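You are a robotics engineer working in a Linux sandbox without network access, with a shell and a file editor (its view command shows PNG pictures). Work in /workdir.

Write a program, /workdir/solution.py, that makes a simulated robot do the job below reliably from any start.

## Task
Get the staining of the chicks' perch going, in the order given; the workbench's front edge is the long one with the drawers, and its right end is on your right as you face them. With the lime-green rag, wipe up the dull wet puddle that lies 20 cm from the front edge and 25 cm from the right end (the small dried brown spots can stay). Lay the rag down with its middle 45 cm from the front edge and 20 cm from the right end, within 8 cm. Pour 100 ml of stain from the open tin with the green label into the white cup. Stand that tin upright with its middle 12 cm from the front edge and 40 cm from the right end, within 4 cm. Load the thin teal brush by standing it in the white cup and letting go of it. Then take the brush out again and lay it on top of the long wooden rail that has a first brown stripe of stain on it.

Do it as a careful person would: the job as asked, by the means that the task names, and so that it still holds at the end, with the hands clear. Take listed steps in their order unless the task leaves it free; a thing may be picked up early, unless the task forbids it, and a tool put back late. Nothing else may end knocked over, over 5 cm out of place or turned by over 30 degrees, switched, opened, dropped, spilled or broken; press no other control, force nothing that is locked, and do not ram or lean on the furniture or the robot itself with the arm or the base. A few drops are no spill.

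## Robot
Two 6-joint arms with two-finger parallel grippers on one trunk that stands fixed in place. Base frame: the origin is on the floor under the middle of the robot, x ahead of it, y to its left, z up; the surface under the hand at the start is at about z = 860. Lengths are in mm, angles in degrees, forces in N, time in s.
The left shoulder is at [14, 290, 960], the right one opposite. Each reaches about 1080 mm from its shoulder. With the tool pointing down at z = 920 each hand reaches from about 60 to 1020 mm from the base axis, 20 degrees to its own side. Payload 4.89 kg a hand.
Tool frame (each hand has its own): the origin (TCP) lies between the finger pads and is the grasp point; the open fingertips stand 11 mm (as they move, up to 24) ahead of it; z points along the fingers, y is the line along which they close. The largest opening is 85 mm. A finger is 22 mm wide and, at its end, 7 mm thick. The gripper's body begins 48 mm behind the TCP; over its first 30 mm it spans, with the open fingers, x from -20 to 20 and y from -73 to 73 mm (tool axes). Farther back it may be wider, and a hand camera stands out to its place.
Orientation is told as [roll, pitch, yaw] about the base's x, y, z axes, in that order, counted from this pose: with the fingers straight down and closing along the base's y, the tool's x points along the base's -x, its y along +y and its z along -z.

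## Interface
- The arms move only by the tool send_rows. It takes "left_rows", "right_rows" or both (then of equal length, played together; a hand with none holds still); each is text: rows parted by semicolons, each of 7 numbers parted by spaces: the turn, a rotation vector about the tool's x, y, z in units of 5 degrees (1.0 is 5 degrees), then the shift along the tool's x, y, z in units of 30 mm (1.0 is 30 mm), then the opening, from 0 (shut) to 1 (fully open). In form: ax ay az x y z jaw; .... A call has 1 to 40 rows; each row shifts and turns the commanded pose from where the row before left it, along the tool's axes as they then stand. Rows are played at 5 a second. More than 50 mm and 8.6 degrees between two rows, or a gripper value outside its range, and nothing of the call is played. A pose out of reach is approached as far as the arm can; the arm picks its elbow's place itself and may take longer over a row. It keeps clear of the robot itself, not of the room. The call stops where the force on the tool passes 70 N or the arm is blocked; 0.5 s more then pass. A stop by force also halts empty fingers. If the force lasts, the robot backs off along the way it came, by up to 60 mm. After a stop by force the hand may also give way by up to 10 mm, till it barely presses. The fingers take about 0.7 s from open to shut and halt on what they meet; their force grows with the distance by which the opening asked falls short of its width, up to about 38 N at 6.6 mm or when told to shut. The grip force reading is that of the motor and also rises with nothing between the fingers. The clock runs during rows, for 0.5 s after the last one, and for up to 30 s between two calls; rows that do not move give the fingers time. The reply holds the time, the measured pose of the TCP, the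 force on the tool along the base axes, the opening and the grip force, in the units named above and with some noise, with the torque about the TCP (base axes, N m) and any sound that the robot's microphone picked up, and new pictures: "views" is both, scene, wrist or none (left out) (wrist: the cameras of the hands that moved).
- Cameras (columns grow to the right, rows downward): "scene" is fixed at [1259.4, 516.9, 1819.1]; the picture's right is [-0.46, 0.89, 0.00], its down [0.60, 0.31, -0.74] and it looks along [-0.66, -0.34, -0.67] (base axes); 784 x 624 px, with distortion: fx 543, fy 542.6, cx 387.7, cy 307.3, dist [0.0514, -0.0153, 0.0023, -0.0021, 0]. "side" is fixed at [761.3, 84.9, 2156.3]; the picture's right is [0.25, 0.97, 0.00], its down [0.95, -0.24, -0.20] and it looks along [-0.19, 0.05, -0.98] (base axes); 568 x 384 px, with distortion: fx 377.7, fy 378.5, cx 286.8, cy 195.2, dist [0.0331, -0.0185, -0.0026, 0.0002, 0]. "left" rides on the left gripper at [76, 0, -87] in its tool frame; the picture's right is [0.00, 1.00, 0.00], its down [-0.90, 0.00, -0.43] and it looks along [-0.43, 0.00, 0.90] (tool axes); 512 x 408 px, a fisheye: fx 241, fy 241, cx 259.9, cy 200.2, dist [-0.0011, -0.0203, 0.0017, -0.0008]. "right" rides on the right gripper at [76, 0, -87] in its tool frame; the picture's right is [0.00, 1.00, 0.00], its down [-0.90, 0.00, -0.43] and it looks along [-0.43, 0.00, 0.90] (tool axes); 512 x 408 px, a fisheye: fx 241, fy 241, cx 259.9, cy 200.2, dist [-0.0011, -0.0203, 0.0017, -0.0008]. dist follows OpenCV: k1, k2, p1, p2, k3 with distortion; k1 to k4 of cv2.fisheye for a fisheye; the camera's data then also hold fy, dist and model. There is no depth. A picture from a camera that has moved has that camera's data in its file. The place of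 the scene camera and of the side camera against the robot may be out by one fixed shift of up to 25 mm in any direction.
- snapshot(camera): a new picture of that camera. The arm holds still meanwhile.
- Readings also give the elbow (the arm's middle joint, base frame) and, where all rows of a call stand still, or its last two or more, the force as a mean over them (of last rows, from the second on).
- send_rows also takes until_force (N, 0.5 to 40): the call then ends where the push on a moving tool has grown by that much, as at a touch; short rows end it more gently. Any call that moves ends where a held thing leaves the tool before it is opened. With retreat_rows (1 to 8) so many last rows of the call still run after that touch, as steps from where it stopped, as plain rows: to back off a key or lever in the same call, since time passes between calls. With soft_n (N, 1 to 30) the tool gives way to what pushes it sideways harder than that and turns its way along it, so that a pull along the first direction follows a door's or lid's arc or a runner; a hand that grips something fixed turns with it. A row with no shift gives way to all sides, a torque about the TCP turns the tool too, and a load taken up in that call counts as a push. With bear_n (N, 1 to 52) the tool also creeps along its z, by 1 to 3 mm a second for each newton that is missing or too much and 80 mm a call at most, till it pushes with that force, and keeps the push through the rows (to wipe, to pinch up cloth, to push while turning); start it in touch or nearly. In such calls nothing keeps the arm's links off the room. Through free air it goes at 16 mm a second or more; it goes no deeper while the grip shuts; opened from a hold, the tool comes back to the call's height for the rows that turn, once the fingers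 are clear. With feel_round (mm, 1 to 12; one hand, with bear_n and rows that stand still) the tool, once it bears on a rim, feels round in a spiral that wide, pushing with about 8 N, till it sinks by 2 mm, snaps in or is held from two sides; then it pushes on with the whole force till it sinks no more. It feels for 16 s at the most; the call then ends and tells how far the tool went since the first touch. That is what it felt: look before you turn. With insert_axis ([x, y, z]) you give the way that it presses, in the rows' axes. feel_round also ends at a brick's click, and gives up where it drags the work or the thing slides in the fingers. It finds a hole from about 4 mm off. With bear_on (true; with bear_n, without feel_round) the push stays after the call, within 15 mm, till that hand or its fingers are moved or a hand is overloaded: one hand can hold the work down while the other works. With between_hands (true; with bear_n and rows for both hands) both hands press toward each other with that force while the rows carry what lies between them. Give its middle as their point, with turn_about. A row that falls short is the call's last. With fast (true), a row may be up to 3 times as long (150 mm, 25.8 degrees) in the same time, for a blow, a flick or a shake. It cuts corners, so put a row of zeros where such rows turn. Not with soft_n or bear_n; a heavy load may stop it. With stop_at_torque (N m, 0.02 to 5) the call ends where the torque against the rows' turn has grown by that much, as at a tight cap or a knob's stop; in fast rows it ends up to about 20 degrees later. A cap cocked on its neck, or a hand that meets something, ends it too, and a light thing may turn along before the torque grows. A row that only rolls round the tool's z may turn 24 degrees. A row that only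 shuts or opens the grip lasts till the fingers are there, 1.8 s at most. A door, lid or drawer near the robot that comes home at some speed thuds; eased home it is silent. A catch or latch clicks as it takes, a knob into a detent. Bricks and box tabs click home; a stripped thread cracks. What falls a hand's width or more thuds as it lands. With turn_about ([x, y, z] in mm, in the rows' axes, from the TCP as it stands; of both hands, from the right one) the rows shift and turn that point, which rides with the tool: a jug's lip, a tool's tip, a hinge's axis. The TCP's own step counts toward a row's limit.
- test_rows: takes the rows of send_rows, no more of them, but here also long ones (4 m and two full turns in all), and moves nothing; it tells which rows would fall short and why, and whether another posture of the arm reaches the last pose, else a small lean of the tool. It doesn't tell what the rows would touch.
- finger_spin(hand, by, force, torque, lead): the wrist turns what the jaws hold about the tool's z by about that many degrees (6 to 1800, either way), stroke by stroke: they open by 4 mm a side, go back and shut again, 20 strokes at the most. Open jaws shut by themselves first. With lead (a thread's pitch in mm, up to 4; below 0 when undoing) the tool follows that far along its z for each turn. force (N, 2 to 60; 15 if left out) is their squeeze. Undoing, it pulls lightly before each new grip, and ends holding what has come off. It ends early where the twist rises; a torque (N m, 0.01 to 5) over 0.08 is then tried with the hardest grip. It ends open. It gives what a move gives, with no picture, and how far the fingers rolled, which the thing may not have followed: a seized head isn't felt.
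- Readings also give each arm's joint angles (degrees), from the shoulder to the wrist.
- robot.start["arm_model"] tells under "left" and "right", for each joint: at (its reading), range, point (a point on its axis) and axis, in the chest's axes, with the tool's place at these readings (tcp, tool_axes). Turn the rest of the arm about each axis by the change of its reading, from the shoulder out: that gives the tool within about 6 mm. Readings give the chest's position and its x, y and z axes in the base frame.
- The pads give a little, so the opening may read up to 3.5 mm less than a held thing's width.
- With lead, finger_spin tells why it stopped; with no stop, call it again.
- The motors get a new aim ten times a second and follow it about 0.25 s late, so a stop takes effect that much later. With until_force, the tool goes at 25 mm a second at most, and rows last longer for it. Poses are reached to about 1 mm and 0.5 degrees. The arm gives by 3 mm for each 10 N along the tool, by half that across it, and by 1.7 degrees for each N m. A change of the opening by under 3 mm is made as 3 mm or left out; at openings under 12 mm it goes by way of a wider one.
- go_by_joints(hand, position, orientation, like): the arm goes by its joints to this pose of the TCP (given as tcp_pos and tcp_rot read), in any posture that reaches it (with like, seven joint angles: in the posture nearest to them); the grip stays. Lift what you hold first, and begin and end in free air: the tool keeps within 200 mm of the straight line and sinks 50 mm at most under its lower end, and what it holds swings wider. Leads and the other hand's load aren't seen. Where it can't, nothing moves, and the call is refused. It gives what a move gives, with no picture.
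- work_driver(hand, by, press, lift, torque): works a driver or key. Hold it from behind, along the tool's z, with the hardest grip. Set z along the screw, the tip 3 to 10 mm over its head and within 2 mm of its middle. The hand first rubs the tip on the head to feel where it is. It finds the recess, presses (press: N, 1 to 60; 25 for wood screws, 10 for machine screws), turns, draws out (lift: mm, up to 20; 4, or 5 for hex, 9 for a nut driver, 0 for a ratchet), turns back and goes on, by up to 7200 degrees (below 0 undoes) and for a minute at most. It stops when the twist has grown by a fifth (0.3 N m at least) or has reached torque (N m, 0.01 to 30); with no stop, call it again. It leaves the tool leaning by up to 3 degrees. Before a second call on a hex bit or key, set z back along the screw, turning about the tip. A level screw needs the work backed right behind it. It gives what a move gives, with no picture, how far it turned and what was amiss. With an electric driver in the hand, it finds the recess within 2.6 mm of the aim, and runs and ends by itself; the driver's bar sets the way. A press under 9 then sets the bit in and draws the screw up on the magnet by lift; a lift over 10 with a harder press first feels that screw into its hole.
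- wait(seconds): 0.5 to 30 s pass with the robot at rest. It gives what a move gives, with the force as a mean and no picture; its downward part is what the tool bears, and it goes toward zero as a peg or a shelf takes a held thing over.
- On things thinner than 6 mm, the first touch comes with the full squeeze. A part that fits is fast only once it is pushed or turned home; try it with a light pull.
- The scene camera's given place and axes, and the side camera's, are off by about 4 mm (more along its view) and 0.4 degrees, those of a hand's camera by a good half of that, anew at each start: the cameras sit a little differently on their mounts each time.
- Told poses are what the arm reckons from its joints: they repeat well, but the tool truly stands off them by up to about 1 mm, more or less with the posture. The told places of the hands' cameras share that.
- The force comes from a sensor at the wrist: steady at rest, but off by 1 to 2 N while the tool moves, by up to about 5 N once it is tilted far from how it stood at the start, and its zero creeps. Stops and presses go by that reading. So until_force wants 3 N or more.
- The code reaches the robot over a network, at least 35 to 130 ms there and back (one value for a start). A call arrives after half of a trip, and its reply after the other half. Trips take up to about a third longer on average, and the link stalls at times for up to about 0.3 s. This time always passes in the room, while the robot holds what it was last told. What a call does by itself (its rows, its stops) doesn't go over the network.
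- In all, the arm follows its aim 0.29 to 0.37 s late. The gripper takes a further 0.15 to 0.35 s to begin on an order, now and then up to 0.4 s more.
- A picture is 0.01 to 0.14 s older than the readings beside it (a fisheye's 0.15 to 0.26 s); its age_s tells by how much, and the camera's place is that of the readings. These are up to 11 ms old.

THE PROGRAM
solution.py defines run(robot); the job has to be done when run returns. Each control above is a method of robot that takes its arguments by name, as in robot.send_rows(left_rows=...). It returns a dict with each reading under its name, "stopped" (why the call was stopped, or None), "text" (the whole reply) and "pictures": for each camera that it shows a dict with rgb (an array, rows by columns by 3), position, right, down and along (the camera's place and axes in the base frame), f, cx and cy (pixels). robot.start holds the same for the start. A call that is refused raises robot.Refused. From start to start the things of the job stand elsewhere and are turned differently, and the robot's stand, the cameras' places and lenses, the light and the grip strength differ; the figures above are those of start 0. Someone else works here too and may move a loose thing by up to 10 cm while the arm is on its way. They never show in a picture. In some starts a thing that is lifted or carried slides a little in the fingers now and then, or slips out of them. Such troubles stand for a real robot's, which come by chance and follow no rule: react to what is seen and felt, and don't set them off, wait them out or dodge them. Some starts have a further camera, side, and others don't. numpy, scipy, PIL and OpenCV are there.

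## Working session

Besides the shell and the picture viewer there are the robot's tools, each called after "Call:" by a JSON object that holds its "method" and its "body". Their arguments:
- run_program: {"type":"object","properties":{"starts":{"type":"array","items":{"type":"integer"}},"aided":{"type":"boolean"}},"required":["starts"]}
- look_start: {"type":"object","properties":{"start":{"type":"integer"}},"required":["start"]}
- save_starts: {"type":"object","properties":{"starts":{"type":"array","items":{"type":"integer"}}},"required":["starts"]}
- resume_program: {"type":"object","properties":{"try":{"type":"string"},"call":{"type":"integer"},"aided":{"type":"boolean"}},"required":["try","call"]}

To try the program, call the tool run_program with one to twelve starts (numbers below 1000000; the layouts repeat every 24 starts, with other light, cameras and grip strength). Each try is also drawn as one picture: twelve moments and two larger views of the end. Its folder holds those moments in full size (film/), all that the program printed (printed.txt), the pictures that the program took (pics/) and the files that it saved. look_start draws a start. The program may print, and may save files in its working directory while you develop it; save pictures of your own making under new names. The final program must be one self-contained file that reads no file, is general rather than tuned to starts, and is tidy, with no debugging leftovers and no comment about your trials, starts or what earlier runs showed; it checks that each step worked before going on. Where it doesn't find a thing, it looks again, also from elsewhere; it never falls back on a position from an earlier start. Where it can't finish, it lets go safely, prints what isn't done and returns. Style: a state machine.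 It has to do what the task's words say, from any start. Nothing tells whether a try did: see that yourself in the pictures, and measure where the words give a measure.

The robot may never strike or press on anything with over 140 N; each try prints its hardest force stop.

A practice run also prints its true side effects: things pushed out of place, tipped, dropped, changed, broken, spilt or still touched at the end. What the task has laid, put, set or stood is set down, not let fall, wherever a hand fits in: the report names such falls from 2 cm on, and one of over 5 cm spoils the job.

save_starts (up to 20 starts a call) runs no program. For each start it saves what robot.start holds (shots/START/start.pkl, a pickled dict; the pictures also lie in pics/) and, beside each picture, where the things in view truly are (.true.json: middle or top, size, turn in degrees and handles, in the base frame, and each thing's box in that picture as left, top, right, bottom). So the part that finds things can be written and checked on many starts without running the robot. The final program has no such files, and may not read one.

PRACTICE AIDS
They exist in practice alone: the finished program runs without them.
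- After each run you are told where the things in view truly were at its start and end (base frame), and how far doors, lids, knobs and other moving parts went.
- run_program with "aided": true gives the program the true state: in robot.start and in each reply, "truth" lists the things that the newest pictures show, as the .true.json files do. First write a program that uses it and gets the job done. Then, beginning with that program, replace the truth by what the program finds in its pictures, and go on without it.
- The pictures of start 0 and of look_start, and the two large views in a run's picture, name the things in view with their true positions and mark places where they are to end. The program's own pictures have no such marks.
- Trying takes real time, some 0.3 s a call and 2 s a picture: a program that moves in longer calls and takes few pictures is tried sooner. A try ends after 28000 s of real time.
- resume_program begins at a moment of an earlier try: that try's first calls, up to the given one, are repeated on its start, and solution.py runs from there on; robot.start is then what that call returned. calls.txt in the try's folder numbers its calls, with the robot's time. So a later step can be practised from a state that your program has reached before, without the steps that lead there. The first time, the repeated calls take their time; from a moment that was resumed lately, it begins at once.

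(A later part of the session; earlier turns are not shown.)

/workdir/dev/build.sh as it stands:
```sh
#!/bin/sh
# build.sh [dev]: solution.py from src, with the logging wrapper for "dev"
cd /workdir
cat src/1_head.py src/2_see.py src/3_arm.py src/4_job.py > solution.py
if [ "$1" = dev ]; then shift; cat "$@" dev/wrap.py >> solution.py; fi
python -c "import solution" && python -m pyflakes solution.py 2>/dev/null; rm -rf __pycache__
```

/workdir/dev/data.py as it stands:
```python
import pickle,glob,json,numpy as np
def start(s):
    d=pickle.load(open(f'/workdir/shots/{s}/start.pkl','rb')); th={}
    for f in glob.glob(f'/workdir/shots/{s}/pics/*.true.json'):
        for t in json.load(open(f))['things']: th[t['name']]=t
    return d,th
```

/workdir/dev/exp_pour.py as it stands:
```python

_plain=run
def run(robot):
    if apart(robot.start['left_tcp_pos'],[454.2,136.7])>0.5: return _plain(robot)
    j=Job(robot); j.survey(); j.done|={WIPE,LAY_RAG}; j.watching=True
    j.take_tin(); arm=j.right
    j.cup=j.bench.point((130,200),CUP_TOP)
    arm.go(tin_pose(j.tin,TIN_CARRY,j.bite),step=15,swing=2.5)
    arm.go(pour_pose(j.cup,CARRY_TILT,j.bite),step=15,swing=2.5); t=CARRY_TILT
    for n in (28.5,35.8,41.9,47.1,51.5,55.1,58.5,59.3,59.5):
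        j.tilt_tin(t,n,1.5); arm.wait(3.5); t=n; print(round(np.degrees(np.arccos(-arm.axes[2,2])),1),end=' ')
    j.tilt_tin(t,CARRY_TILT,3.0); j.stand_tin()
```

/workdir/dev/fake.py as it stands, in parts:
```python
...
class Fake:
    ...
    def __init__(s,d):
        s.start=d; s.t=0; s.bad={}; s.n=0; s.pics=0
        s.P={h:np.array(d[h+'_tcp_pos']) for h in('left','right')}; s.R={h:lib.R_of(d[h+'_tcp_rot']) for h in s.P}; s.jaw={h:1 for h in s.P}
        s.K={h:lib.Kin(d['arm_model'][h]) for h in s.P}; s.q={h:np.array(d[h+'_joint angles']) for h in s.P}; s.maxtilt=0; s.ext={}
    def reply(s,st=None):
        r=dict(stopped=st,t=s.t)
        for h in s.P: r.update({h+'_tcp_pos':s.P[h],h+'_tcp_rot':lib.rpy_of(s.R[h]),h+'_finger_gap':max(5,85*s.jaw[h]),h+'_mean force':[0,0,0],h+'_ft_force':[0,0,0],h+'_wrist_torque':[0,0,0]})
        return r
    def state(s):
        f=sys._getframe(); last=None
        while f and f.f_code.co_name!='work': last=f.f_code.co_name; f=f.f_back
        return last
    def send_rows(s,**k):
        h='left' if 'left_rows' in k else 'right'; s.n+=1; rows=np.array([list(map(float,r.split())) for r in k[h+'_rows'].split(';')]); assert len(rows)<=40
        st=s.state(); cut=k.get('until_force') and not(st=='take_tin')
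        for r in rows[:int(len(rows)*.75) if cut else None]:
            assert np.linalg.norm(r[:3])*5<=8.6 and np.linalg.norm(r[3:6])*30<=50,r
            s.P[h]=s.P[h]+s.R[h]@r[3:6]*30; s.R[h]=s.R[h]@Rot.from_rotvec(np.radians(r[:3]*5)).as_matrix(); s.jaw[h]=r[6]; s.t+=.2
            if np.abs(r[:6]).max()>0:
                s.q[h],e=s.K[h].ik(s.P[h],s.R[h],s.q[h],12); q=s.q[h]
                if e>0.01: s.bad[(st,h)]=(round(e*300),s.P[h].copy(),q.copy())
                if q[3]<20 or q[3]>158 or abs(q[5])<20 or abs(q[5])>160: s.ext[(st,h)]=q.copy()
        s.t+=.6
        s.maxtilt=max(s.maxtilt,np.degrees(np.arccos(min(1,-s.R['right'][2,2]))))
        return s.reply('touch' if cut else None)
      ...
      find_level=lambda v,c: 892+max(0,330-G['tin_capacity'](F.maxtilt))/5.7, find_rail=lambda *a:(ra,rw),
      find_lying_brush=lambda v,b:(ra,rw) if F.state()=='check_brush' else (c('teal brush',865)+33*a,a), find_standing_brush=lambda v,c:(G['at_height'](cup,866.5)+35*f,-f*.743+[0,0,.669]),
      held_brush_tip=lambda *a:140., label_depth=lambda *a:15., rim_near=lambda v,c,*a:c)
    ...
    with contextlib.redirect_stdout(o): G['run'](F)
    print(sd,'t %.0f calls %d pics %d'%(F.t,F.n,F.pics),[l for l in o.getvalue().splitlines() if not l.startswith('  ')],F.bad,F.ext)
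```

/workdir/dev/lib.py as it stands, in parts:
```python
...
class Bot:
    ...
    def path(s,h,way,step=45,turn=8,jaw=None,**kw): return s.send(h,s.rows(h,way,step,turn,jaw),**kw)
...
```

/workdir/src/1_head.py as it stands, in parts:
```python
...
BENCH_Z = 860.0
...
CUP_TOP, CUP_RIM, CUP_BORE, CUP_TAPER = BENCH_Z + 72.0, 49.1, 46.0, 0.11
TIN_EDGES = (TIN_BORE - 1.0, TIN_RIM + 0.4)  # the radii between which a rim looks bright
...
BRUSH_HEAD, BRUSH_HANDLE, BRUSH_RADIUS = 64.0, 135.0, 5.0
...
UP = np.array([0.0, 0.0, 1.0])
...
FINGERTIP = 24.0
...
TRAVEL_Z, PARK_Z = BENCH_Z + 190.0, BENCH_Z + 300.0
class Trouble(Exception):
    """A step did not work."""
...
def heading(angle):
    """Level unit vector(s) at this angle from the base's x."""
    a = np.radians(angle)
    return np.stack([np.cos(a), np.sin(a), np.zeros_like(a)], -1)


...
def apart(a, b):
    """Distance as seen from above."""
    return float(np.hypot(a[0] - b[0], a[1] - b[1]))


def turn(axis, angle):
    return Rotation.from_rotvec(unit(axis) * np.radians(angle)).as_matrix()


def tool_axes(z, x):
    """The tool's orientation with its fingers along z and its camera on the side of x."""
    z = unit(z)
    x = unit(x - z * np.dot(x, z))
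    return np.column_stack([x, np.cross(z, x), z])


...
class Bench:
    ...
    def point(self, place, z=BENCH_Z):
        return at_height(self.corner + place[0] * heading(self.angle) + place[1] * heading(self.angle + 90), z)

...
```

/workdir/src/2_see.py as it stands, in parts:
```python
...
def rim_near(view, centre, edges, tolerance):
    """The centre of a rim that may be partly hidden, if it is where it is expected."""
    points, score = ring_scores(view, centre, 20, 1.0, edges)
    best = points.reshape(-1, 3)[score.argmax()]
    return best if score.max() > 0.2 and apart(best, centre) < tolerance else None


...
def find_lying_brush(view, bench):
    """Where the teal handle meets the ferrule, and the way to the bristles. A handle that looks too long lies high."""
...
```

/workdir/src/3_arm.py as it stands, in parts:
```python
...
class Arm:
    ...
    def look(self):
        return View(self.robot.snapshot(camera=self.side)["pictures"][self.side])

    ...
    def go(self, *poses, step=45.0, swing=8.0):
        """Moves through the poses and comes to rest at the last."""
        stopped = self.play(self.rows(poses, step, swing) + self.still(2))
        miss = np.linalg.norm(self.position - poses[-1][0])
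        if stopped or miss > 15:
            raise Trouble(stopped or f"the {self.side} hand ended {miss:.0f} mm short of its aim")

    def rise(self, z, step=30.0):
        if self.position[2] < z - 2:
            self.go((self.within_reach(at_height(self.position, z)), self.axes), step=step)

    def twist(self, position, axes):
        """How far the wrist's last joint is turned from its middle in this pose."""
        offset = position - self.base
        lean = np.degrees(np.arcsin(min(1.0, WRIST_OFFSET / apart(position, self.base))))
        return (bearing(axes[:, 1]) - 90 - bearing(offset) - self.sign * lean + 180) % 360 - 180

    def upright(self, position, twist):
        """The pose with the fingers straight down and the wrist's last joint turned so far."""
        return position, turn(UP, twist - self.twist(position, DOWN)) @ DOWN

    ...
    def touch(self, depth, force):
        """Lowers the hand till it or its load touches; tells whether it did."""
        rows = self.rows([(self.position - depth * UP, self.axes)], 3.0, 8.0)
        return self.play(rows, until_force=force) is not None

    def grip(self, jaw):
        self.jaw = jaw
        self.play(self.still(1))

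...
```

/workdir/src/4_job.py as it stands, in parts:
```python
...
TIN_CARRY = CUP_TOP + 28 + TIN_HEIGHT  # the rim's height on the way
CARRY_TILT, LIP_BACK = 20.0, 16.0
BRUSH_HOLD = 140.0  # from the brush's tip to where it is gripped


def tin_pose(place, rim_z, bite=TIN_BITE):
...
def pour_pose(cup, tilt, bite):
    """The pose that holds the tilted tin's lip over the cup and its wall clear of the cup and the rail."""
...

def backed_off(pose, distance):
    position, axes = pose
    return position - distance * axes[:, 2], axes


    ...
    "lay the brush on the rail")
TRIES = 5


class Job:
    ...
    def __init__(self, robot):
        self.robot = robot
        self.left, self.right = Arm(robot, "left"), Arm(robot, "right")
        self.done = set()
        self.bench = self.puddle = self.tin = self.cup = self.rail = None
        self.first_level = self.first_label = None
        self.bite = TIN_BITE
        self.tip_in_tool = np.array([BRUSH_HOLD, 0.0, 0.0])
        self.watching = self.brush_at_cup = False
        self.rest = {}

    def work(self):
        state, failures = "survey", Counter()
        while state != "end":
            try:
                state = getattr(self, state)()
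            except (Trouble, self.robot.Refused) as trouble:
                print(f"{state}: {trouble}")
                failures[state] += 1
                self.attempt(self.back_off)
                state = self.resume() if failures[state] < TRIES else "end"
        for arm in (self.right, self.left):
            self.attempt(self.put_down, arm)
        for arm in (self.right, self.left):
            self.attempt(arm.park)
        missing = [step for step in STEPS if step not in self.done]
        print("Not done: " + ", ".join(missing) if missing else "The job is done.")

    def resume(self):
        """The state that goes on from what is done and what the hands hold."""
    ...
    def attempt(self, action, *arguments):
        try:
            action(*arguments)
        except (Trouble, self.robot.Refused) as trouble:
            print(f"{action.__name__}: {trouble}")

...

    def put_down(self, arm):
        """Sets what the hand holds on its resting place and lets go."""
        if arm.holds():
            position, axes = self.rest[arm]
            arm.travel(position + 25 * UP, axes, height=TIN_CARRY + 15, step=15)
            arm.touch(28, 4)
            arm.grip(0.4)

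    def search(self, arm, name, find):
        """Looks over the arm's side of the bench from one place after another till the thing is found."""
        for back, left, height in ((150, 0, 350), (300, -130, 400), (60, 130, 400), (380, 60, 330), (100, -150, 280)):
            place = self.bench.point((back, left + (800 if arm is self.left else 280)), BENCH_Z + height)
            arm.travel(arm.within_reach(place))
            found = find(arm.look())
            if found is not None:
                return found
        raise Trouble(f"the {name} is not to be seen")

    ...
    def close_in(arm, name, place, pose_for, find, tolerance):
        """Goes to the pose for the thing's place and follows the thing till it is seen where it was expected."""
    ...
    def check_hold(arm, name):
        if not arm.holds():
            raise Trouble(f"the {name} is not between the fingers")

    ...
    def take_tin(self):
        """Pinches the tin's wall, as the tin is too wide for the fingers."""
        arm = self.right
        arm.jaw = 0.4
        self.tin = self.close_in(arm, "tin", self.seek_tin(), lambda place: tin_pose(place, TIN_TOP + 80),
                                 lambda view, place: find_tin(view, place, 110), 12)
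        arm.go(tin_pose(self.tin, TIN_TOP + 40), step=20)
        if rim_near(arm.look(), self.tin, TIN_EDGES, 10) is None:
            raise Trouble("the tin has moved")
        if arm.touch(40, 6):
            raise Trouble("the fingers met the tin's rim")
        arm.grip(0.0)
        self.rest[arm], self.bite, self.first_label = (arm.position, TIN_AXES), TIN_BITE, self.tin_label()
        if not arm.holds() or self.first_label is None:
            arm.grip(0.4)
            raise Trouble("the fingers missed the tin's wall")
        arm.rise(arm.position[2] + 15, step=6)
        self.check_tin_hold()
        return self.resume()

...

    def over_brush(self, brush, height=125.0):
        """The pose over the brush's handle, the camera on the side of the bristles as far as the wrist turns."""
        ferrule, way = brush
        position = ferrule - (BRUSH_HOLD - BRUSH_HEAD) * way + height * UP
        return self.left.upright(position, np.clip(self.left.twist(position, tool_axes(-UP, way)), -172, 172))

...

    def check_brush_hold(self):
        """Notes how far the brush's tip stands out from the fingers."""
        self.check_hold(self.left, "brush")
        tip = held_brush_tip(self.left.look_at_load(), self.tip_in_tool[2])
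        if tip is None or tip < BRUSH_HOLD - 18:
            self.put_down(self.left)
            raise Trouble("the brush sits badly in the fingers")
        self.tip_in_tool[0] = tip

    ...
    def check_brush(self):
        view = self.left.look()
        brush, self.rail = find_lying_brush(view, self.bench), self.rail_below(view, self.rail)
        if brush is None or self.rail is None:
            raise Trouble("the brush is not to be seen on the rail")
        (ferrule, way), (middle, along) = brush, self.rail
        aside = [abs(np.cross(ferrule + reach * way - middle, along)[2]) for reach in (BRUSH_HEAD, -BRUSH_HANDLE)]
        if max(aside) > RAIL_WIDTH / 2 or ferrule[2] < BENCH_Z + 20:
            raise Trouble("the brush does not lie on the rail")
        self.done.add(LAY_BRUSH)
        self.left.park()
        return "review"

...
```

```bash
cd /workdir && head -c 700 runs/011_start67/printed.txt; echo; python - <<'EOF'
import pickle,re
R=pickle.load(open('runs/011_start67/res.pkl','rb'))
ok=lambda t:'every row is in reach' in t
for lean in (0,15,30):
    print('lean',lean,'  y=',(200,250,300,340,380,420,460,500,550,600))
    for x in (200,220,240,260,280,300,320):
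        print(x,*['  ok' if ok(R['brush',x,y,lean]) else ('body' if 'body' in R['brush',x,y,lean] else ' jnt') for y in (200,250,300,340,380,420,460,500,550,600)])
for k,t in R.items():
    if k[0]!='brush' and not ok(t): print(k,t[:170].replace('\n',' '))
EOF
```

```text
{'stopped': None, 'text': "left hand would fall short: row 2 (row 2: the arm would meet the robot's body; short by 102.0 mm and 0.0 degrees; no clear posture reaches the last pose from here; it does with the tool turned by [-11.0, 11.0, 0.0] degrees about the base axes)", 'left hand would fall short': "row 2 (row 2: the arm would meet the robot's body; short by 102.0 mm and 0.0 degrees; no clear posture reaches the last pose from here; it does with the tool turned by [-11.0, 11.0, 0.0] degrees about the base axes)", 'truth': [{'name': 'microfibre rag', 'centre': [822.0, -262.0, 863.0], 'corners': [[947.0, -376.0, 863.0], [935.0, -132.0, 863.0], [688.0, -143.0, 863.0], [701.0, -386.0, 863.0]]
lean 0   y= (200, 250, 300, 340, 380, 420, 460, 500, 550, 600)
200   ok body body body body body body body body   ok
220   ok   ok body body body body body body body   ok
240   ok   ok body body body body body body   ok   ok
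260   ok   ok   ok body body   ok   ok   ok   ok   ok
280   ok   ok   ok   ok   ok   ok   ok   ok   ok   ok
300   ok   ok   ok   ok   ok   ok   ok   ok   ok   ok
320   ok   ok   ok   ok   ok   ok   ok   ok   ok   ok
lean 15   y= (200, 250, 300, 340, 380, 420, 460, 500, 550, 600)
200   ok   ok body body body body body body   ok   ok
220   ok   ok   ok body body body body   ok   ok   ok
240   ok   ok   ok   ok   ok   ok   ok   ok   ok   ok
260   ok   ok   ok   ok   ok   ok   ok   ok   ok   ok
280   ok   ok   ok   ok   ok   ok   ok   ok   ok   ok
300   ok   ok   ok   ok   ok   ok   ok   ok   ok   ok
320   ok   ok   ok   ok   ok   ok   ok   ok   ok   ok
lean 30   y= (200, 250, 300, 340, 380, 420, 460, 500, 550, 600)
200   ok   ok   ok   ok body body   ok   ok   ok   ok
220   ok   ok   ok   ok   ok   ok   ok   ok   ok   ok
240   ok   ok   ok   ok   ok   ok   ok   ok   ok   ok
260   ok   ok   ok   ok   ok   ok   ok   ok   ok   ok
280   ok   ok   ok   ok   ok   ok   ok   ok   ok   ok
300   ok   ok   ok   ok   ok   ok   ok   ok   ok   ok
320   ok   ok   ok   ok   ok   ok   ok   ok   ok   ok
('pour', 300, -150) right hand would fall short: row 2, 3, 4, 5, 6, 7, 8 (row 2: joint 6 at its end (1 is at the shoulder); short by 36.0 mm and 39.0 degrees; another posture of the arm reac
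('pour', 300, -50) right hand would fall short: row 2, 3, 4, 5, 6, 7, 8 (row 2: joint 6 at its end (1 is at the shoulder); short by 55.0 mm and 50.0 degrees; another posture of the arm reac
('pour', 300, 50) right hand would fall short: row 2, 3, 4, 5, 6, 7, 8 (row 2: joint 6 at its end (1 is at the shoulder); short by 92.0 mm and 57.0 degrees; another posture of the arm reac
('pour', 300, 150) right hand would fall short: row 2, 3, 4, 5, 6, 7, 8 (row 2: joint 6 at its end (1 is at the shoulder); short by 139.0 mm and 64.0 degrees; another posture of the arm rea
('pour', 300, 280) right hand would fall short: row 2, 3, 4, 5, 6, 7, 8 (row 2: joint 6 at its end (1 is at the shoulder); short by 208.0 mm and 69.0 degrees; another posture of the arm rea
('watch', 300, 280) left hand would fall short: row 1, 2 (row 1: the arm would meet the robot's body; short by 31.0 mm and 12.0 degrees; no clear posture reaches the last pose from here; it 
('dip', 300, 280) left hand would fall short: row 3, 4 (row 3: the arm would meet the robot's body; short by 34.0 mm and 1.0 degrees; no clear posture reaches the last pose from here; it d
('pour', 370, -150) right hand would fall short: row 2, 3, 4, 5, 6, 7, 8 (row 2: joint 6 at its end (1 is at the shoulder); short by 18.0 mm and 38.0 degrees; another posture of the arm reac
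('pour', 370, -50) right hand would fall short: row 2, 3, 4, 5, 6, 7, 8 (row 2: joint 6 at its end (1 is at the shoulder); short by 37.0 mm and 49.0 degrees; another posture of the arm reac
('pour', 370, 50) right hand would fall short: row 2, 3, 4, 5, 6, 7, 8 (row 2: joint 6 at its end (1 is at the shoulder); short by 77.0 mm and 56.0 degrees; another posture of the arm reac
('pour', 370, 150) right hand would fall short: row 2, 3, 4, 5, 6, 7, 8 (row 2: joint 6 at its end (1 is at the shoulder); short by 125.0 mm and 62.0 degrees; another posture of the arm rea
('pour', 370, 280) right hand would fall short: row 2, 3, 4, 5, 6, 7, 8 (row 2: joint 6 at its end (1 is at the shoulder); short by 195.0 mm and 68.0 degrees; another posture of the arm rea
('pour', 450, -150) right hand would fall short: row 2, 3, 4, 5, 6, 7, 8 (row 2: joint 6 at its end (1 is at the shoulder); short by 10.0 mm and 37.0 degrees; another posture of the arm reac
('pour', 450, -50) right hand would fall short: row 2, 3, 4, 5, 6, 7, 8 (row 2: joint 6 at its end (1 is at the shoulder); short by 31.0 mm and 47.0 degrees; another posture of the arm reac
('pour', 450, 50) right hand would fall short: row 2, 3, 4, 5, 6, 7, 8 (row 2: joint 6 at its end (1 is at the shoulder); short by 71.0 mm and 54.0 degrees; another posture of the arm reac
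('pour', 450, 150) right hand would fall short: row 2, 3, 4, 5, 6, 7, 8 (row 2: joint 6 at its end (1 is at the shoulder); short by 119.0 mm and 59.0 degrees; another posture of the arm rea
('pour', 450, 280) right hand would fall short: row 2, 3, 4, 5, 6, 7, 8 (row 2: joint 6 at its end (1 is at the shoulder); short by 188.0 mm and 66.0 degrees; another posture of the arm rea
('pour', 550, -150) right hand would fall short: row 2, 3, 4, 5, 6, 7, 8 (row 2: joint 6 at its end (1 is at the shoulder); short by 32.0 mm and 37.0 degrees; another posture of the arm reac
('pour', 550, -50) right hand would fall short: row 2, 3, 4, 5, 6, 7, 8 (row 2: joint 6 at its end (1 is at the shoulder); short by 48.0 mm and 46.0 degrees; another posture of the arm reac
('pour', 550, 50) right hand would fall short: row 2, 3, 4, 5, 6, 7, 8 (row 2: joint 6 at its end (1 is at the shoulder); short by 80.0 mm and 52.0 degrees; another posture of the arm reac
('pour', 550, 150) right hand would fall short: row 2, 3, 4, 5, 6, 7, 8 (row 2: joint 6 at its end (1 is at the shoulder); short by 123.0 mm and 57.0 degrees; another posture of the arm rea
('pour', 550, 280) right hand would fall short: row 2, 3, 4, 5, 6, 7, 8 (row 2: joint 6 at its end (1 is at the shoulder); short by 188.0 mm and 63.0 degrees; another posture of the arm rea
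('pour', 620, -150) right hand would fall short: row 2, 3, 4, 5, 6, 7, 8 (row 2: joint 6 at its end (1 is at the shoulder); short by 49.0 mm and 37.0 degrees; another posture of the arm reac
('pour', 620, -50) right hand would fall short: row 2, 3, 4, 5, 6, 7, 8 (row 2: joint 6 at its end (1 is at the shoulder); short by 64.0 mm and 44.0 degrees; another posture of the arm reac
('pour', 620, 50) right hand would fall short: row 2, 3, 4, 5, 6, 7, 8 (row 2: joint 6 at its end (1 is at the shoulder); short by 94.0 mm and 51.0 degrees; another posture of the arm reac
('pour', 620, 150) right hand would fall short: row 2, 3, 4, 5, 6, 7, 8 (row 2: joint 6 at its end (1 is at the shoulder); short by 133.0 mm and 56.0 degrees; another posture of the arm rea
('pour', 620, 280) right hand would fall short: row 2, 3, 4, 5, 6, 7, 8 (row 2: joint 6 at its end (1 is at the shoulder); short by 194.0 mm and 62.0 degrees; another posture of the arm rea
('tin', 250, -300) right hand would fall short: row 2, 3 (row 2: joint 6 at its end (1 is at the shoulder); short by 50.0 mm and 40.0 degrees; another posture of the arm reaches the last po
('tin', 250, -200) right hand would fall short: row 2, 3 (row 2: joint 6 at its end (1 is at the shoulder); short by 72.0 mm and 52.0 degrees; another posture of the arm reaches the last po
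('tin', 250, -100) right hand would fall short: row 2, 3 (row 2: joint 6 at its end (1 is at the shoulder); short by 107.0 mm and 59.0 degrees; another posture of the arm reaches the last p
('tin', 250, 0) right hand would fall short: row 2, 3 (row 2: joint 6 at its end (1 is at the shoulder); short by 152.0 mm and 65.0 degrees; another posture of the arm reaches the last p
('tin', 250, 120) right hand would fall short: row 2, 3 (row 2: joint 6 at its end (1 is at the shoulder); short by 215.0 mm and 71.0 degrees; another posture of the arm reaches the last p
('tin', 330, -300) right hand would fall short: row 2, 3 (row 2: joint 6 at its end (1 is at the shoulder); short by 28.0 mm and 39.0 degrees; another posture of the arm reaches the last po
('tin', 330, -200) right hand would fall short: row 2, 3 (row 2: joint 6 at its end (1 is at the shoulder); short by 47.0 mm and 50.0 degrees; another posture of the arm reaches the last po
('tin', 330, -100) right hand would fall short: row 2, 3 (row 2: joint 6 at its end (1 is at the shoulder); short by 84.0 mm and 57.0 degrees; another posture of the arm reaches the last po
('tin', 330, 0) right hand would fall short: row 2, 3 (row 2: joint 6 at its end (1 is at the shoulder); short by 132.0 mm and 63.0 degrees; another posture of the arm reaches the last p
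('tin', 330, 120) right hand would fall short: row 2, 3 (row 2: joint 6 at its end (1 is at the shoulder); short by 196.0 mm and 68.0 degrees; another posture of the arm reaches the last p
('tin', 400, -300) right hand would fall short: row 2, 3 (row 2: joint 6 at its end (1 is at the shoulder); short by 11.0 mm and 38.0 degrees; another posture of the arm reaches the last po
('tin', 400, -200) right hand would fall short: row 2, 3 (row 2: joint 6 at its end (1 is at the shoulder); short by 32.0 mm and 48.0 degrees; another posture of the arm reaches the last po
('tin', 400, -100) right hand would fall short: row 2, 3 (row 2: joint 6 at its end (1 is at the shoulder); short by 73.0 mm and 55.0 degrees; another posture of the arm reaches the last po
('tin', 400, 0) right hand would fall short: row 2, 3 (row 2: joint 6 at its end (1 is at the shoulder); short by 122.0 mm and 61.0 degrees; another posture of the arm reaches the last p
('tin', 400, 120) right hand would fall short: row 2, 3 (row 2: joint 6 at its end (1 is at the shoulder); short by 186.0 mm and 66.0 degrees; another posture of the arm reaches the last p
('tin', 500, -300) right hand would fall short: row 2, 3 (row 2: joint 6 at its end (1 is at the shoulder); short by 20.0 mm and 37.0 degrees; another posture of the arm reaches the last po
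('tin', 500, -200) right hand would fall short: row 2, 3 (row 2: joint 6 at its end (1 is at the shoulder); short by 37.0 mm and 46.0 degrees; another posture of the arm reaches the last po
('tin', 500, -100) right hand would fall short: row 2, 3 (row 2: joint 6 at its end (1 is at the shoulder); short by 74.0 mm and 53.0 degrees; another posture of the arm reaches the last po
('tin', 500, 0) right hand would fall short: row 2, 3 (row 2: joint 6 at its end (1 is at the shoulder); short by 120.0 mm and 58.0 degrees; another posture of the arm reaches the last p
('tin', 500, 120) right hand would fall short: row 2, 3 (row 2: joint 6 at its end (1 is at the shoulder); short by 182.0 mm and 64.0 degrees; another posture of the arm reaches the last p
('tin', 750, -300) right hand would fall short: row 2, 3 (row 2: joint 6 at its end (1 is at the shoulder); short by 81.0 mm and 37.0 degrees; another posture of the arm reaches the last po
('tin', 750, -200) right hand would fall short: row 2, 3 (row 2: joint 6 at its end (1 is at the shoulder); short by 98.0 mm and 43.0 degrees; another posture of the arm reaches the last po
('tin', 750, -100) right hand would fall short: row 2, 3 (row 2: joint 6 at its end (1 is at the shoulder); short by 124.0 mm and 49.0 degrees; another posture of the arm reaches the last p
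('tin', 750, 0) right hand would fall short: row 2, 3 (row 2: joint 6 at its end (1 is at the shoulder); short by 158.0 mm and 53.0 degrees; another posture of the arm reaches the last p
('tin', 750, 120) right hand would fall short: row 2, 3 (row 2: joint 6 at its end (1 is at the shoulder); short by 209.0 mm and 59.0 degrees; no clear posture reaches the last pose from h
```

```bash
cd /workdir && cat > dev/t3.py <<'EOF'
import sys; sys.path.insert(0,'dev')
from data import *; import lib
exec(''.join(open(f'src/{n}.py').read() for n in('1_head','2_see','3_arm','4_job')))
d,th=start(0); m=d['arm_model']['right']; K=lib.Kin(m); K.rng[6]=[-400,400]
for x in (300,370,450,550,620):
    o=[]
    for y in (-150,-50,50,150,280):
        c=np.array([x,y,CUP_TOP]); q=np.array([10,-20,0,110,90,90,-140.]); s=[]
        for t in (20,40,60,70,80):
            q,e=K.ik(*pour_pose(c,t,8),q,200)
            if t>=60: s.append('%d,%d,%d'%(q[3],q[5],q[6])+('!' if e>.01 else ''))
        o.append(' '.join(s))
    print(x,*o,sep=' | ')
print(sorted((int(start(s)[1]['stain cup']['centre'][0]),int(start(s)[1]['stain cup']['centre'][1]),s) for s in range(24)))
EOF
python dev/t3.py
```

```text
300 | 157,43,-126 164,30,-127! 164,16,-127! | 146,63,-106 151,57,-103 154,51,-98 | 132,75,-98 137,73,-96 139,70,-93 | 118,83,-93 122,82,-92 124,82,-91 | 96,90,-89 100,90,-89 102,90,-89
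370 | 149,43,-128 156,32,-125 160,21,-116 | 140,58,-110 145,51,-106 147,46,-99 | 127,70,-102 132,66,-99 134,63,-95 | 113,78,-96 117,76,-95 119,75,-92 | 91,85,-92 96,85,-91 98,84,-90
450 | 140,42,-128 145,33,-123 146,24,-112 | 131,54,-114 135,48,-109 137,42,-101 | 119,64,-105 124,60,-101 125,57,-96 | 106,73,-100 110,70,-97 112,68,-94 | 85,80,-95 89,79,-93 91,78,-92
550 | 126,42,-129 130,33,-123 130,26,-110 | 118,51,-117 122,45,-111 123,40,-102 | 107,60,-109 111,55,-104 113,52,-97 | 94,67,-103 99,64,-99 100,62,-95 | 73,75,-98 78,73,-96 80,71,-93
620 | 115,42,-129 119,34,-122 119,27,-110 | 108,50,-118 111,43,-112 112,38,-102 | 98,58,-111 101,53,-105 103,49,-98 | 85,64,-105 89,61,-101 91,58,-96 | 62,72,-100 67,69,-97 70,68,-94
[(368, 25, 15), (372, 116, 18), (377, -3, 9), (381, 47, 0), (382, 63, 6), (384, 94, 12), (390, 50, 4), (390, 100, 20), (393, -11, 23), (393, 123, 3), (394, 188, 17), (395, 178, 19), (409, 74, 22), (415, 6, 1), (419, 79, 11), (425, -51, 7), (427, 123, 13), (448, 66, 16), (452, 133, 5), (502, 9, 2), (515, 94, 10), (516, -41, 14), (526, -36, 21), (553, 189, 8)]
```

```bash
cd /workdir && python - <<'EOF'
p='src/4_job.py'; s=open(p).read()
a=s.index('    def over_brush('); b=s.index('    def check_brush_hold(')
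s=s[:a]+'''    def seek_brush(self):
        self.left.jaw = 0.3
        return self.search(self.left, "brush", self.lying_brush)

    def lying_brush(self, view, _=None):
        return find_lying_brush(view, self.bench)

    def over_brush(self, brush, height=125.0):
        """The pose over the brush's handle, the camera on the side of the bristles as far as the wrist turns."""
        ferrule, way = brush
        position = ferrule - (BRUSH_HOLD - BRUSH_HEAD) * way + height * UP
        return self.left.upright(position, np.clip(self.left.twist(position, tool_axes(-UP, way)), -172, 172))

    def lean_over_brush(self, brush, height=125.0):
        """The pose over that end of the handle which is farther from the arm's base, the wrist leaning outward."""
        ferrule, way = brush
        middle = ferrule - 50 * way
        out = way if way @ (middle - self.left.base) > 0 else -way
        return middle + 42 * out + height * UP, leaning_axes(out)

    def is_cramped(self, brush):
        return apart(self.over_brush(brush)[0], self.left.base) < NEAREST_GRIP

    def pinch_brush(self, brush, pose_for):
        """Comes down on the lying brush, looking again on the way, and lifts it a little."""
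        arm = self.left
        arm.go(pose_for(brush, 65))
        seen = self.lying_brush(arm.look())
        if seen is None or apart(seen[0], brush[0]) > 12:
            raise Trouble("the brush has moved")
        if arm.touch(60, 4):
            arm.go((arm.position + 1.2 * UP, arm.axes))
        arm.grip(0.0)
        self.rest[arm] = arm.position, arm.axes
        arm.rise(arm.position[2] + 25, step=10)
        self.check_hold(arm, "brush")

    def take_brush(self):
        brush = self.seek_brush()
        if not self.is_cramped(brush):
            brush = self.close_in(self.left, "brush", brush, self.over_brush, self.lying_brush, 15)
        if self.is_cramped(brush):
            return "shift_brush"
        self.pinch_brush(brush, self.over_brush)
        self.tip_in_tool[2] = FINGERTIP - BRUSH_RADIUS
        self.check_brush_hold()
        return self.resume()

    def shift_brush(self):
        """Lays a brush that is too near the arm's base for an upright hand on the free strip before the rail."""
        arm = self.left
        brush = self.close_in(arm, "brush", self.seek_brush(), self.lean_over_brush, self.lying_brush, 15)
        self.pinch_brush(brush, self.lean_over_brush)
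        self.rest[arm] = self.bench.point((150, 970), BENCH_Z + 27), leaning_axes(heading(self.bench.angle + 90))
        self.put_down(arm, BENCH_Z + 120)
        arm.rise(TRAVEL_Z, step=20)
        return "take_brush"

'''+s[b:]
s=s.replace('''def backed_off(''','''def leaning_axes(way):
    """The tool's orientation with the wrist leaning this level way and the camera on the upper side."""
    return turn(np.cross(UP, way), 25) @ tool_axes(-UP, -way)


def backed_off(''')
s=s.replace('''BRUSH_HOLD = 140.0  # from the brush's tip to where it is gripped
''','''BRUSH_HOLD = 140.0  # from the brush's tip to where it is gripped
NEAREST_GRIP = 230.0  # nearer to its base the arm can't bring an upright hand down to the bench
''')
s=s.replace('''    def put_down(self, arm):''','''    def put_down(self, arm, height=TIN_CARRY + 15):''')
s=s.replace("axes, height=TIN_CARRY + 15, step=15)","axes, height=height, step=15)")
s=s.replace("rim_near(arm.look(), self.tin, TIN_EDGES, 10)","rim_near(arm.look(), self.tin, TIN_EDGES, 13)")
s=s.replace("brush, self.rail = find_lying_brush(view, self.bench), self","brush, self.rail = self.lying_brush(view), self")
s=s.replace('''        for back, left, height in ((150, 0, 350), (300, -130, 400), (60, 130, 400), (380, 60, 330), (100, -150, 280)):
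''','''        for back, left, height in np.roll(LOOKOUTS, -(self.failures[self.state] // 2), axis=0):
''')
s=s.replace('''TRIES = 5
''','''TRIES = 6
LOOKOUTS = ((150, 0, 350), (300, -130, 400), (60, 130, 400), (380, 60, 330), (100, -150, 280))
''')
a=s.index('        state, failures = "survey"'); b=s.index('        for arm in (self.right, self.left):')
s=s[:a]+'''        while self.state != "end":
            try:
                self.state = getattr(self, self.state)()
            except (Trouble, self.robot.Refused) as trouble:
                print(f"{self.state}: {trouble}")
                self.failures[self.state] += 1
                self.attempt(self.back_off)
                self.state = self.resume() if self.failures[self.state] < TRIES else "end"
'''+s[b:]
s=s.replace("        self.done = set()\n","        self.state, self.done, self.failures = \"survey\", set(), Counter()\n")
open(p,'w').write(s)
EOF
sed -i 's/j.bench.point((130,200),CUP_TOP)/j.bench.point((230,380),CUP_TOP)/' dev/exp_pour.py
python - <<'EOF'
p='/workdir/dev/fake.py'; s=open(p).read()
s=s.replace("else (c('teal brush',865)+33*a,a)","else ((B.point((150,880),865),H(-90.)) if F.state()=='take_brush' and F.shifted else (c('teal brush',865)+33*a,a))")
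s=s.replace("s.maxtilt=0;","s.maxtilt=0; s.shifted=False;").replace("st=s.state(); cut","st=s.state(); s.shifted|=st=='shift_brush'; cut")
s=s.replace("F.bad,F.ext)","F.bad,F.ext,'shifted'*F.shifted)")
open(p,'w').write(s)
EOF
dev/build.sh dev dev/exp_pour.py && timeout 550 python dev/fake.py 2>&1 | cut -c1-250
```

```text
0 t 228 calls 76 pics 52 ['Poured 98 ml.', 'The job is done.'] {} {} 
1 t 230 calls 76 pics 52 ['Poured 98 ml.', 'The job is done.'] {} {} 
2 t 227 calls 75 pics 52 ['Poured 98 ml.', 'The job is done.'] {} {} 
3 t 230 calls 76 pics 52 ['Poured 98 ml.', 'The job is done.'] {} {} 
4 t 227 calls 75 pics 52 ['Poured 98 ml.', 'The job is done.'] {} {} 
5 t 229 calls 75 pics 52 ['Poured 98 ml.', 'The job is done.'] {} {} 
6 t 228 calls 75 pics 52 ['Poured 98 ml.', 'The job is done.'] {} {} 
7 t 229 calls 75 pics 52 ['Poured 98 ml.', 'The job is done.'] {} {} 
8 t 229 calls 75 pics 52 ['Poured 98 ml.', 'The job is done.'] {} {} 
9 t 227 calls 75 pics 52 ['Poured 98 ml.', 'The job is done.'] {} {} 
10 t 228 calls 75 pics 52 ['Poured 98 ml.', 'The job is done.'] {} {} 
11 t 229 calls 75 pics 52 ['Poured 98 ml.', 'The job is done.'] {} {} 
12 t 228 calls 75 pics 52 ['Poured 98 ml.', 'The job is done.'] {} {} 
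13 t 228 calls 75 pics 52 ['Poured 98 ml.', 'The job is done.'] {} {} 
14 t 227 calls 75 pics 52 ['Poured 98 ml.', 'The job is done.'] {} {} 
15 t 227 calls 75 pics 52 ['Poured 98 ml.', 'The job is done.'] {} {} 
16 t 228 calls 75 pics 52 ['Poured 98 ml.', 'The job is done.'] {} {} 
17 t 229 calls 75 pics 52 ['Poured 98 ml.', 'The job is done.'] {} {} 
18 t 229 calls 75 pics 52 ['Poured 98 ml.', 'The job is done.'] {} {} 
19 t 228 calls 75 pics 52 ['Poured 98 ml.', 'The job is done.'] {} {} 
20 t 229 calls 76 pics 52 ['Poured 98 ml.', 'The job is done.'] {} {} 
21 t 230 calls 76 pics 52 ['Poured 98 ml.', 'The job is done.'] {} {} 
22 t 229 calls 76 pics 52 ['Poured 98 ml.', 'The job is done.'] {} {} 
23 t 229 calls 76 pics 52 ['Poured 98 ml.', 'The job is done.'] {} {} 
```

```bash
cd /workdir && grep -n "shift" dev/fake.py | cut -c1-160; grep -n "cramped" src/4_job.py; python - <<'EOF'
import sys; sys.path.insert(0,'dev')
from data import *
for s in range(40):
    d,th=start(s); print(s,th['teal brush']['centre'][:2],th['teal brush']['yaw'],th['stain cup']['centre'][:2],th['workbench']['top'][:2],end=' || ' if s%2==0 else '\n')
EOF
```

```text
13:        s.K={h:lib.Kin(d['arm_model'][h]) for h in s.P}; s.q={h:np.array(d[h+'_joint angles']) for h in s.P}; s.maxtilt=0; s.shifted=False; s.ext={}
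24:        st=s.state(); s.shifted|=st=='shift_brush'; cut=k.get('until_force') and not(st=='take_tin')
43:      find_lying_brush=lambda v,b:(ra,rw) if F.state()=='check_brush' else ((B.point((150,880),865),H(-90.)) if F.state()=='take_brush' and F.shifted else (c
47:    print(sd,'t %.0f calls %d pics %d'%(F.t,F.n,F.pics),[l for l in o.getvalue().splitlines() if not l.startswith('  ')],F.bad,F.ext,'shifted'*F.shifted)
409:    def is_cramped(self, brush):
428:        if not self.is_cramped(brush):
430:        if self.is_cramped(brush):
0 [374.0, 336.0] -164.0 [381.0, 47.0] [595.0, 270.0] || 1 [392.0, 235.0] -36.0 [415.0, 6.0] [645.0, 220.0]
2 [469.0, 317.0] -106.0 [502.0, 9.0] [695.0, 270.0] || 3 [252.0, 268.0] -116.0 [393.0, 123.0] [595.0, 370.0]
4 [350.0, 198.0] 44.0 [390.0, 50.0] [595.0, 270.0] || 5 [383.0, 318.0] -42.0 [452.0, 133.0] [645.0, 320.0]
6 [286.0, 320.0] -145.0 [382.0, 63.0] [595.0, 320.0] || 7 [382.0, 56.0] -159.0 [425.0, -51.0] [695.0, 170.0]
8 [533.0, 402.0] -152.0 [553.0, 189.0] [745.0, 370.0] || 9 [351.0, 283.0] 59.0 [377.0, -3.0] [595.0, 220.0]
10 [451.0, 273.0] -178.0 [515.0, 94.0] [745.0, 320.0] || 11 [389.0, 342.0] -120.0 [419.0, 79.0] [645.0, 270.0]
12 [350.0, 357.0] 167.0 [384.0, 94.0] [595.0, 270.0] || 13 [334.0, 397.0] -148.0 [427.0, 123.0] [595.0, 370.0]
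14 [464.0, 248.0] 154.0 [516.0, -41.0] [745.0, 220.0] || 15 [334.0, 234.0] -107.0 [368.0, 25.0] [595.0, 220.0]
16 [379.0, 369.0] -136.0 [448.0, 66.0] [645.0, 320.0] || 17 [371.0, 381.0] 177.0 [394.0, 188.0] [595.0, 370.0]
18 [342.0, 347.0] -135.0 [372.0, 116.0] [595.0, 320.0] || 19 [289.0, 427.0] -1.0 [395.0, 178.0] [595.0, 370.0]
20 [353.0, 407.0] -104.0 [390.0, 100.0] [595.0, 320.0] || 21 [376.0, 139.0] -153.0 [526.0, -36.0] [695.0, 170.0]
22 [331.0, 267.0] -47.0 [409.0, 74.0] [595.0, 270.0] || 23 [299.0, 100.0] -91.0 [393.0, -11.0] [645.0, 220.0]
24 [374.0, 336.0] -164.0 [381.0, 47.0] [595.0, 270.0] || 25 [392.0, 235.0] -36.0 [415.0, 6.0] [645.0, 220.0]
26 [469.0, 317.0] -106.0 [502.0, 9.0] [695.0, 270.0] || 27 [252.0, 268.0] -116.0 [393.0, 123.0] [595.0, 370.0]
28 [350.0, 198.0] 44.0 [390.0, 50.0] [595.0, 270.0] || 29 [383.0, 318.0] -42.0 [452.0, 133.0] [645.0, 320.0]
30 [286.0, 320.0] -145.0 [382.0, 63.0] [595.0, 320.0] || 31 [382.0, 56.0] -159.0 [425.0, -51.0] [695.0, 170.0]
32 [533.0, 402.0] -152.0 [553.0, 189.0] [745.0, 370.0] || 33 [351.0, 283.0] 59.0 [377.0, -3.0] [595.0, 220.0]
34 [451.0, 273.0] -178.0 [515.0, 94.0] [745.0, 320.0] || 35 [389.0, 342.0] -120.0 [419.0, 79.0] [645.0, 270.0]
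36 [350.0, 357.0] 167.0 [384.0, 94.0] [595.0, 270.0] || 37 [334.0, 397.0] -148.0 [427.0, 123.0] [595.0, 370.0]
38 [464.0, 248.0] 154.0 [516.0, -41.0] [745.0, 220.0] || 39 [334.0, 234.0] -107.0 [368.0, 25.0] [595.0, 220.0]
```

```bash
cd /workdir && python dev/fake.py 19; sed -n 38,48p dev/fake.py; sed -n 392,445p src/4_job.py
```

```text
19 t 228 calls 75 pics 52 ['Poured 98 ml.', 'The job is done.'] {} {} 
    d,th=start(sd); F=Fake(d); c=lambda n,z: G['at_height'](th[n]['centre'],z); w=th['workbench']['top']; B=G['Bench'](np.array([w[0]-385,w[1]-800,860.]),0.); H=G['heading']
    a=H(th['teal brush']['yaw']); cup=c('stain cup',932); f=H(G['bearing'](np.array([60,420,0])-cup)); ra=c('long perch rail',898); rw=H(th['long perch rail']['yaw'])
    G.update(find_bench=lambda v:B, wet_points=lambda v,m:np.zeros((0,3)), find_rag=lambda v,b: B.point((450,200)) if F.state() in('check_rag','review') else c('microfibre rag',868),
      find_tin=lambda v,n,h,*a: B.point((120,400),976) if F.state() in('check_tin','review') else c('open stain tin',976), find_cup=lambda v,n,h: cup,
      find_level=lambda v,c: 892+max(0,330-G['tin_capacity'](F.maxtilt))/5.7, find_rail=lambda *a:(ra,rw),
      find_lying_brush=lambda v,b:(ra,rw) if F.state()=='check_brush' else ((B.point((150,880),865),H(-90.)) if F.state()=='take_brush' and F.shifted else (c('teal brush',865)+33*a,a)), find_standing_brush=lambda v,c:(G['at_height'](cup,866.5)+35*f,-f*.743+[0,0,.669]),
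      held_brush_tip=lambda *a:140., label_depth=lambda *a:15., rim_near=lambda v,c,*a:c)
    o=io.StringIO()
    with contextlib.redirect_stdout(o): G['run'](F)
    print(sd,'t %.0f calls %d pics %d'%(F.t,F.n,F.pics),[l for l in o.getvalue().splitlines() if not l.startswith('  ')],F.bad,F.ext,'shifted'*F.shifted)

    def lying_brush(self, view, _=None):
        return find_lying_brush(view, self.bench)

    def over_brush(self, brush, height=125.0):
        """The pose over the brush's handle, the camera on the side of the bristles as far as the wrist turns."""
        ferrule, way = brush
        position = ferrule - (BRUSH_HOLD - BRUSH_HEAD) * way + height * UP
        return self.left.upright(position, np.clip(self.left.twist(position, tool_axes(-UP, way)), -172, 172))

    def lean_over_brush(self, brush, height=125.0):
        """The pose over that end of the handle which is farther from the arm's base, the wrist leaning outward."""
        ferrule, way = brush
        middle = ferrule - 50 * way
        out = way if way @ (middle - self.left.base) > 0 else -way
        return middle + 42 * out + height * UP, leaning_axes(out)

    def is_cramped(self, brush):
        return apart(self.over_brush(brush)[0], self.left.base) < NEAREST_GRIP

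    def pinch_brush(self, brush, pose_for):
        """Comes down on the lying brush, looking again on the way, and lifts it a little."""
        arm = self.left
        arm.go(pose_for(brush, 65))
        seen = self.lying_brush(arm.look())
        if seen is None or apart(seen[0], brush[0]) > 12:
            raise Trouble("the brush has moved")
        if arm.touch(60, 4):
            arm.go((arm.position + 1.2 * UP, arm.axes))
        arm.grip(0.0)
        self.rest[arm] = arm.position, arm.axes
        arm.rise(arm.position[2] + 25, step=10)
        self.check_hold(arm, "brush")

    def take_brush(self):
        brush = self.seek_brush()
        if not self.is_cramped(brush):
            brush = self.close_in(self.left, "brush", brush, self.over_brush, self.lying_brush, 15)
        if self.is_cramped(brush):
            return "shift_brush"
        self.pinch_brush(brush, self.over_brush)
        self.tip_in_tool[2] = FINGERTIP - BRUSH_RADIUS
        self.check_brush_hold()
        return self.resume()

    def shift_brush(self):
        """Lays a brush that is too near the arm's base for an upright hand on the free strip before the rail."""
        arm = self.left
        brush = self.close_in(arm, "brush", self.seek_brush(), self.lean_over_brush, self.lying_brush, 15)
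        self.pinch_brush(brush, self.lean_over_brush)
        self.rest[arm] = self.bench.point((150, 970), BENCH_Z + 27), leaning_axes(heading(self.bench.angle + 90))
        self.put_down(arm, BENCH_Z + 120)
        arm.rise(TRAVEL_Z, step=20)
        return "take_brush"
```

```bash
cd /workdir && python - <<'EOF'
p='/workdir/dev/fake.py'; s=open(p).read()
s=s.replace("max(5,85*s.jaw[h])","max(0 if s.empty[h] else 5,85*s.jaw[h])").replace("s.shifted=False;","s.shifted=False; s.empty=dict(left=0,right=0);")
s=s.replace("s.jaw[h]=r[6];","s.empty[h]=(st=='watch_cup') if s.jaw[h]>0 else s.empty[h]; s.jaw[h]=r[6];")
open(p,'w').write(s)
EOF
timeout 550 python dev/fake.py 2>&1 | cut -c1-250
```

```text
0 t 245 calls 84 pics 56 ['Poured 98 ml.', 'The job is done.'] {} {} 
1 t 253 calls 84 pics 56 ['Poured 98 ml.', 'The job is done.'] {} {} 
2 t 246 calls 83 pics 56 ['Poured 98 ml.', 'The job is done.'] {} {} 
3 t 248 calls 84 pics 56 ['Poured 98 ml.', 'The job is done.'] {} {} 
4 t 247 calls 83 pics 56 ['Poured 98 ml.', 'The job is done.'] {} {} 
5 t 251 calls 83 pics 56 ['Poured 98 ml.', 'The job is done.'] {} {} 
6 t 245 calls 83 pics 56 ['Poured 98 ml.', 'The job is done.'] {} {} 
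7 t 246 calls 83 pics 56 ['Poured 98 ml.', 'The job is done.'] {} {} 
8 t 246 calls 83 pics 56 ['Poured 98 ml.', 'The job is done.'] {} {} 
9 t 246 calls 83 pics 56 ['Poured 98 ml.', 'The job is done.'] {} {} 
10 t 245 calls 83 pics 56 ['Poured 98 ml.', 'The job is done.'] {} {} 
11 t 247 calls 83 pics 56 ['Poured 98 ml.', 'The job is done.'] {} {} 
12 t 245 calls 83 pics 56 ['Poured 98 ml.', 'The job is done.'] {} {} 
13 t 245 calls 83 pics 56 ['Poured 98 ml.', 'The job is done.'] {} {} 
14 t 244 calls 83 pics 56 ['Poured 98 ml.', 'The job is done.'] {} {} 
15 t 246 calls 83 pics 56 ['Poured 98 ml.', 'The job is done.'] {} {} 
16 t 245 calls 83 pics 56 ['Poured 98 ml.', 'The job is done.'] {} {} 
17 t 245 calls 83 pics 56 ['Poured 98 ml.', 'The job is done.'] {} {} 
18 t 246 calls 83 pics 56 ['Poured 98 ml.', 'The job is done.'] {} {} 
19 t 279 calls 96 pics 60 ['Poured 98 ml.', 'The job is done.'] {} {} shifted
20 t 249 calls 84 pics 56 ['Poured 98 ml.', 'The job is done.'] {} {} 
21 t 247 calls 84 pics 56 ['Poured 98 ml.', 'The job is done.'] {} {} 
22 t 251 calls 84 pics 56 ['Poured 98 ml.', 'The job is done.'] {} {} 
23 t 249 calls 84 pics 56 ['Poured 98 ml.', 'The job is done.'] {} {} 
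```

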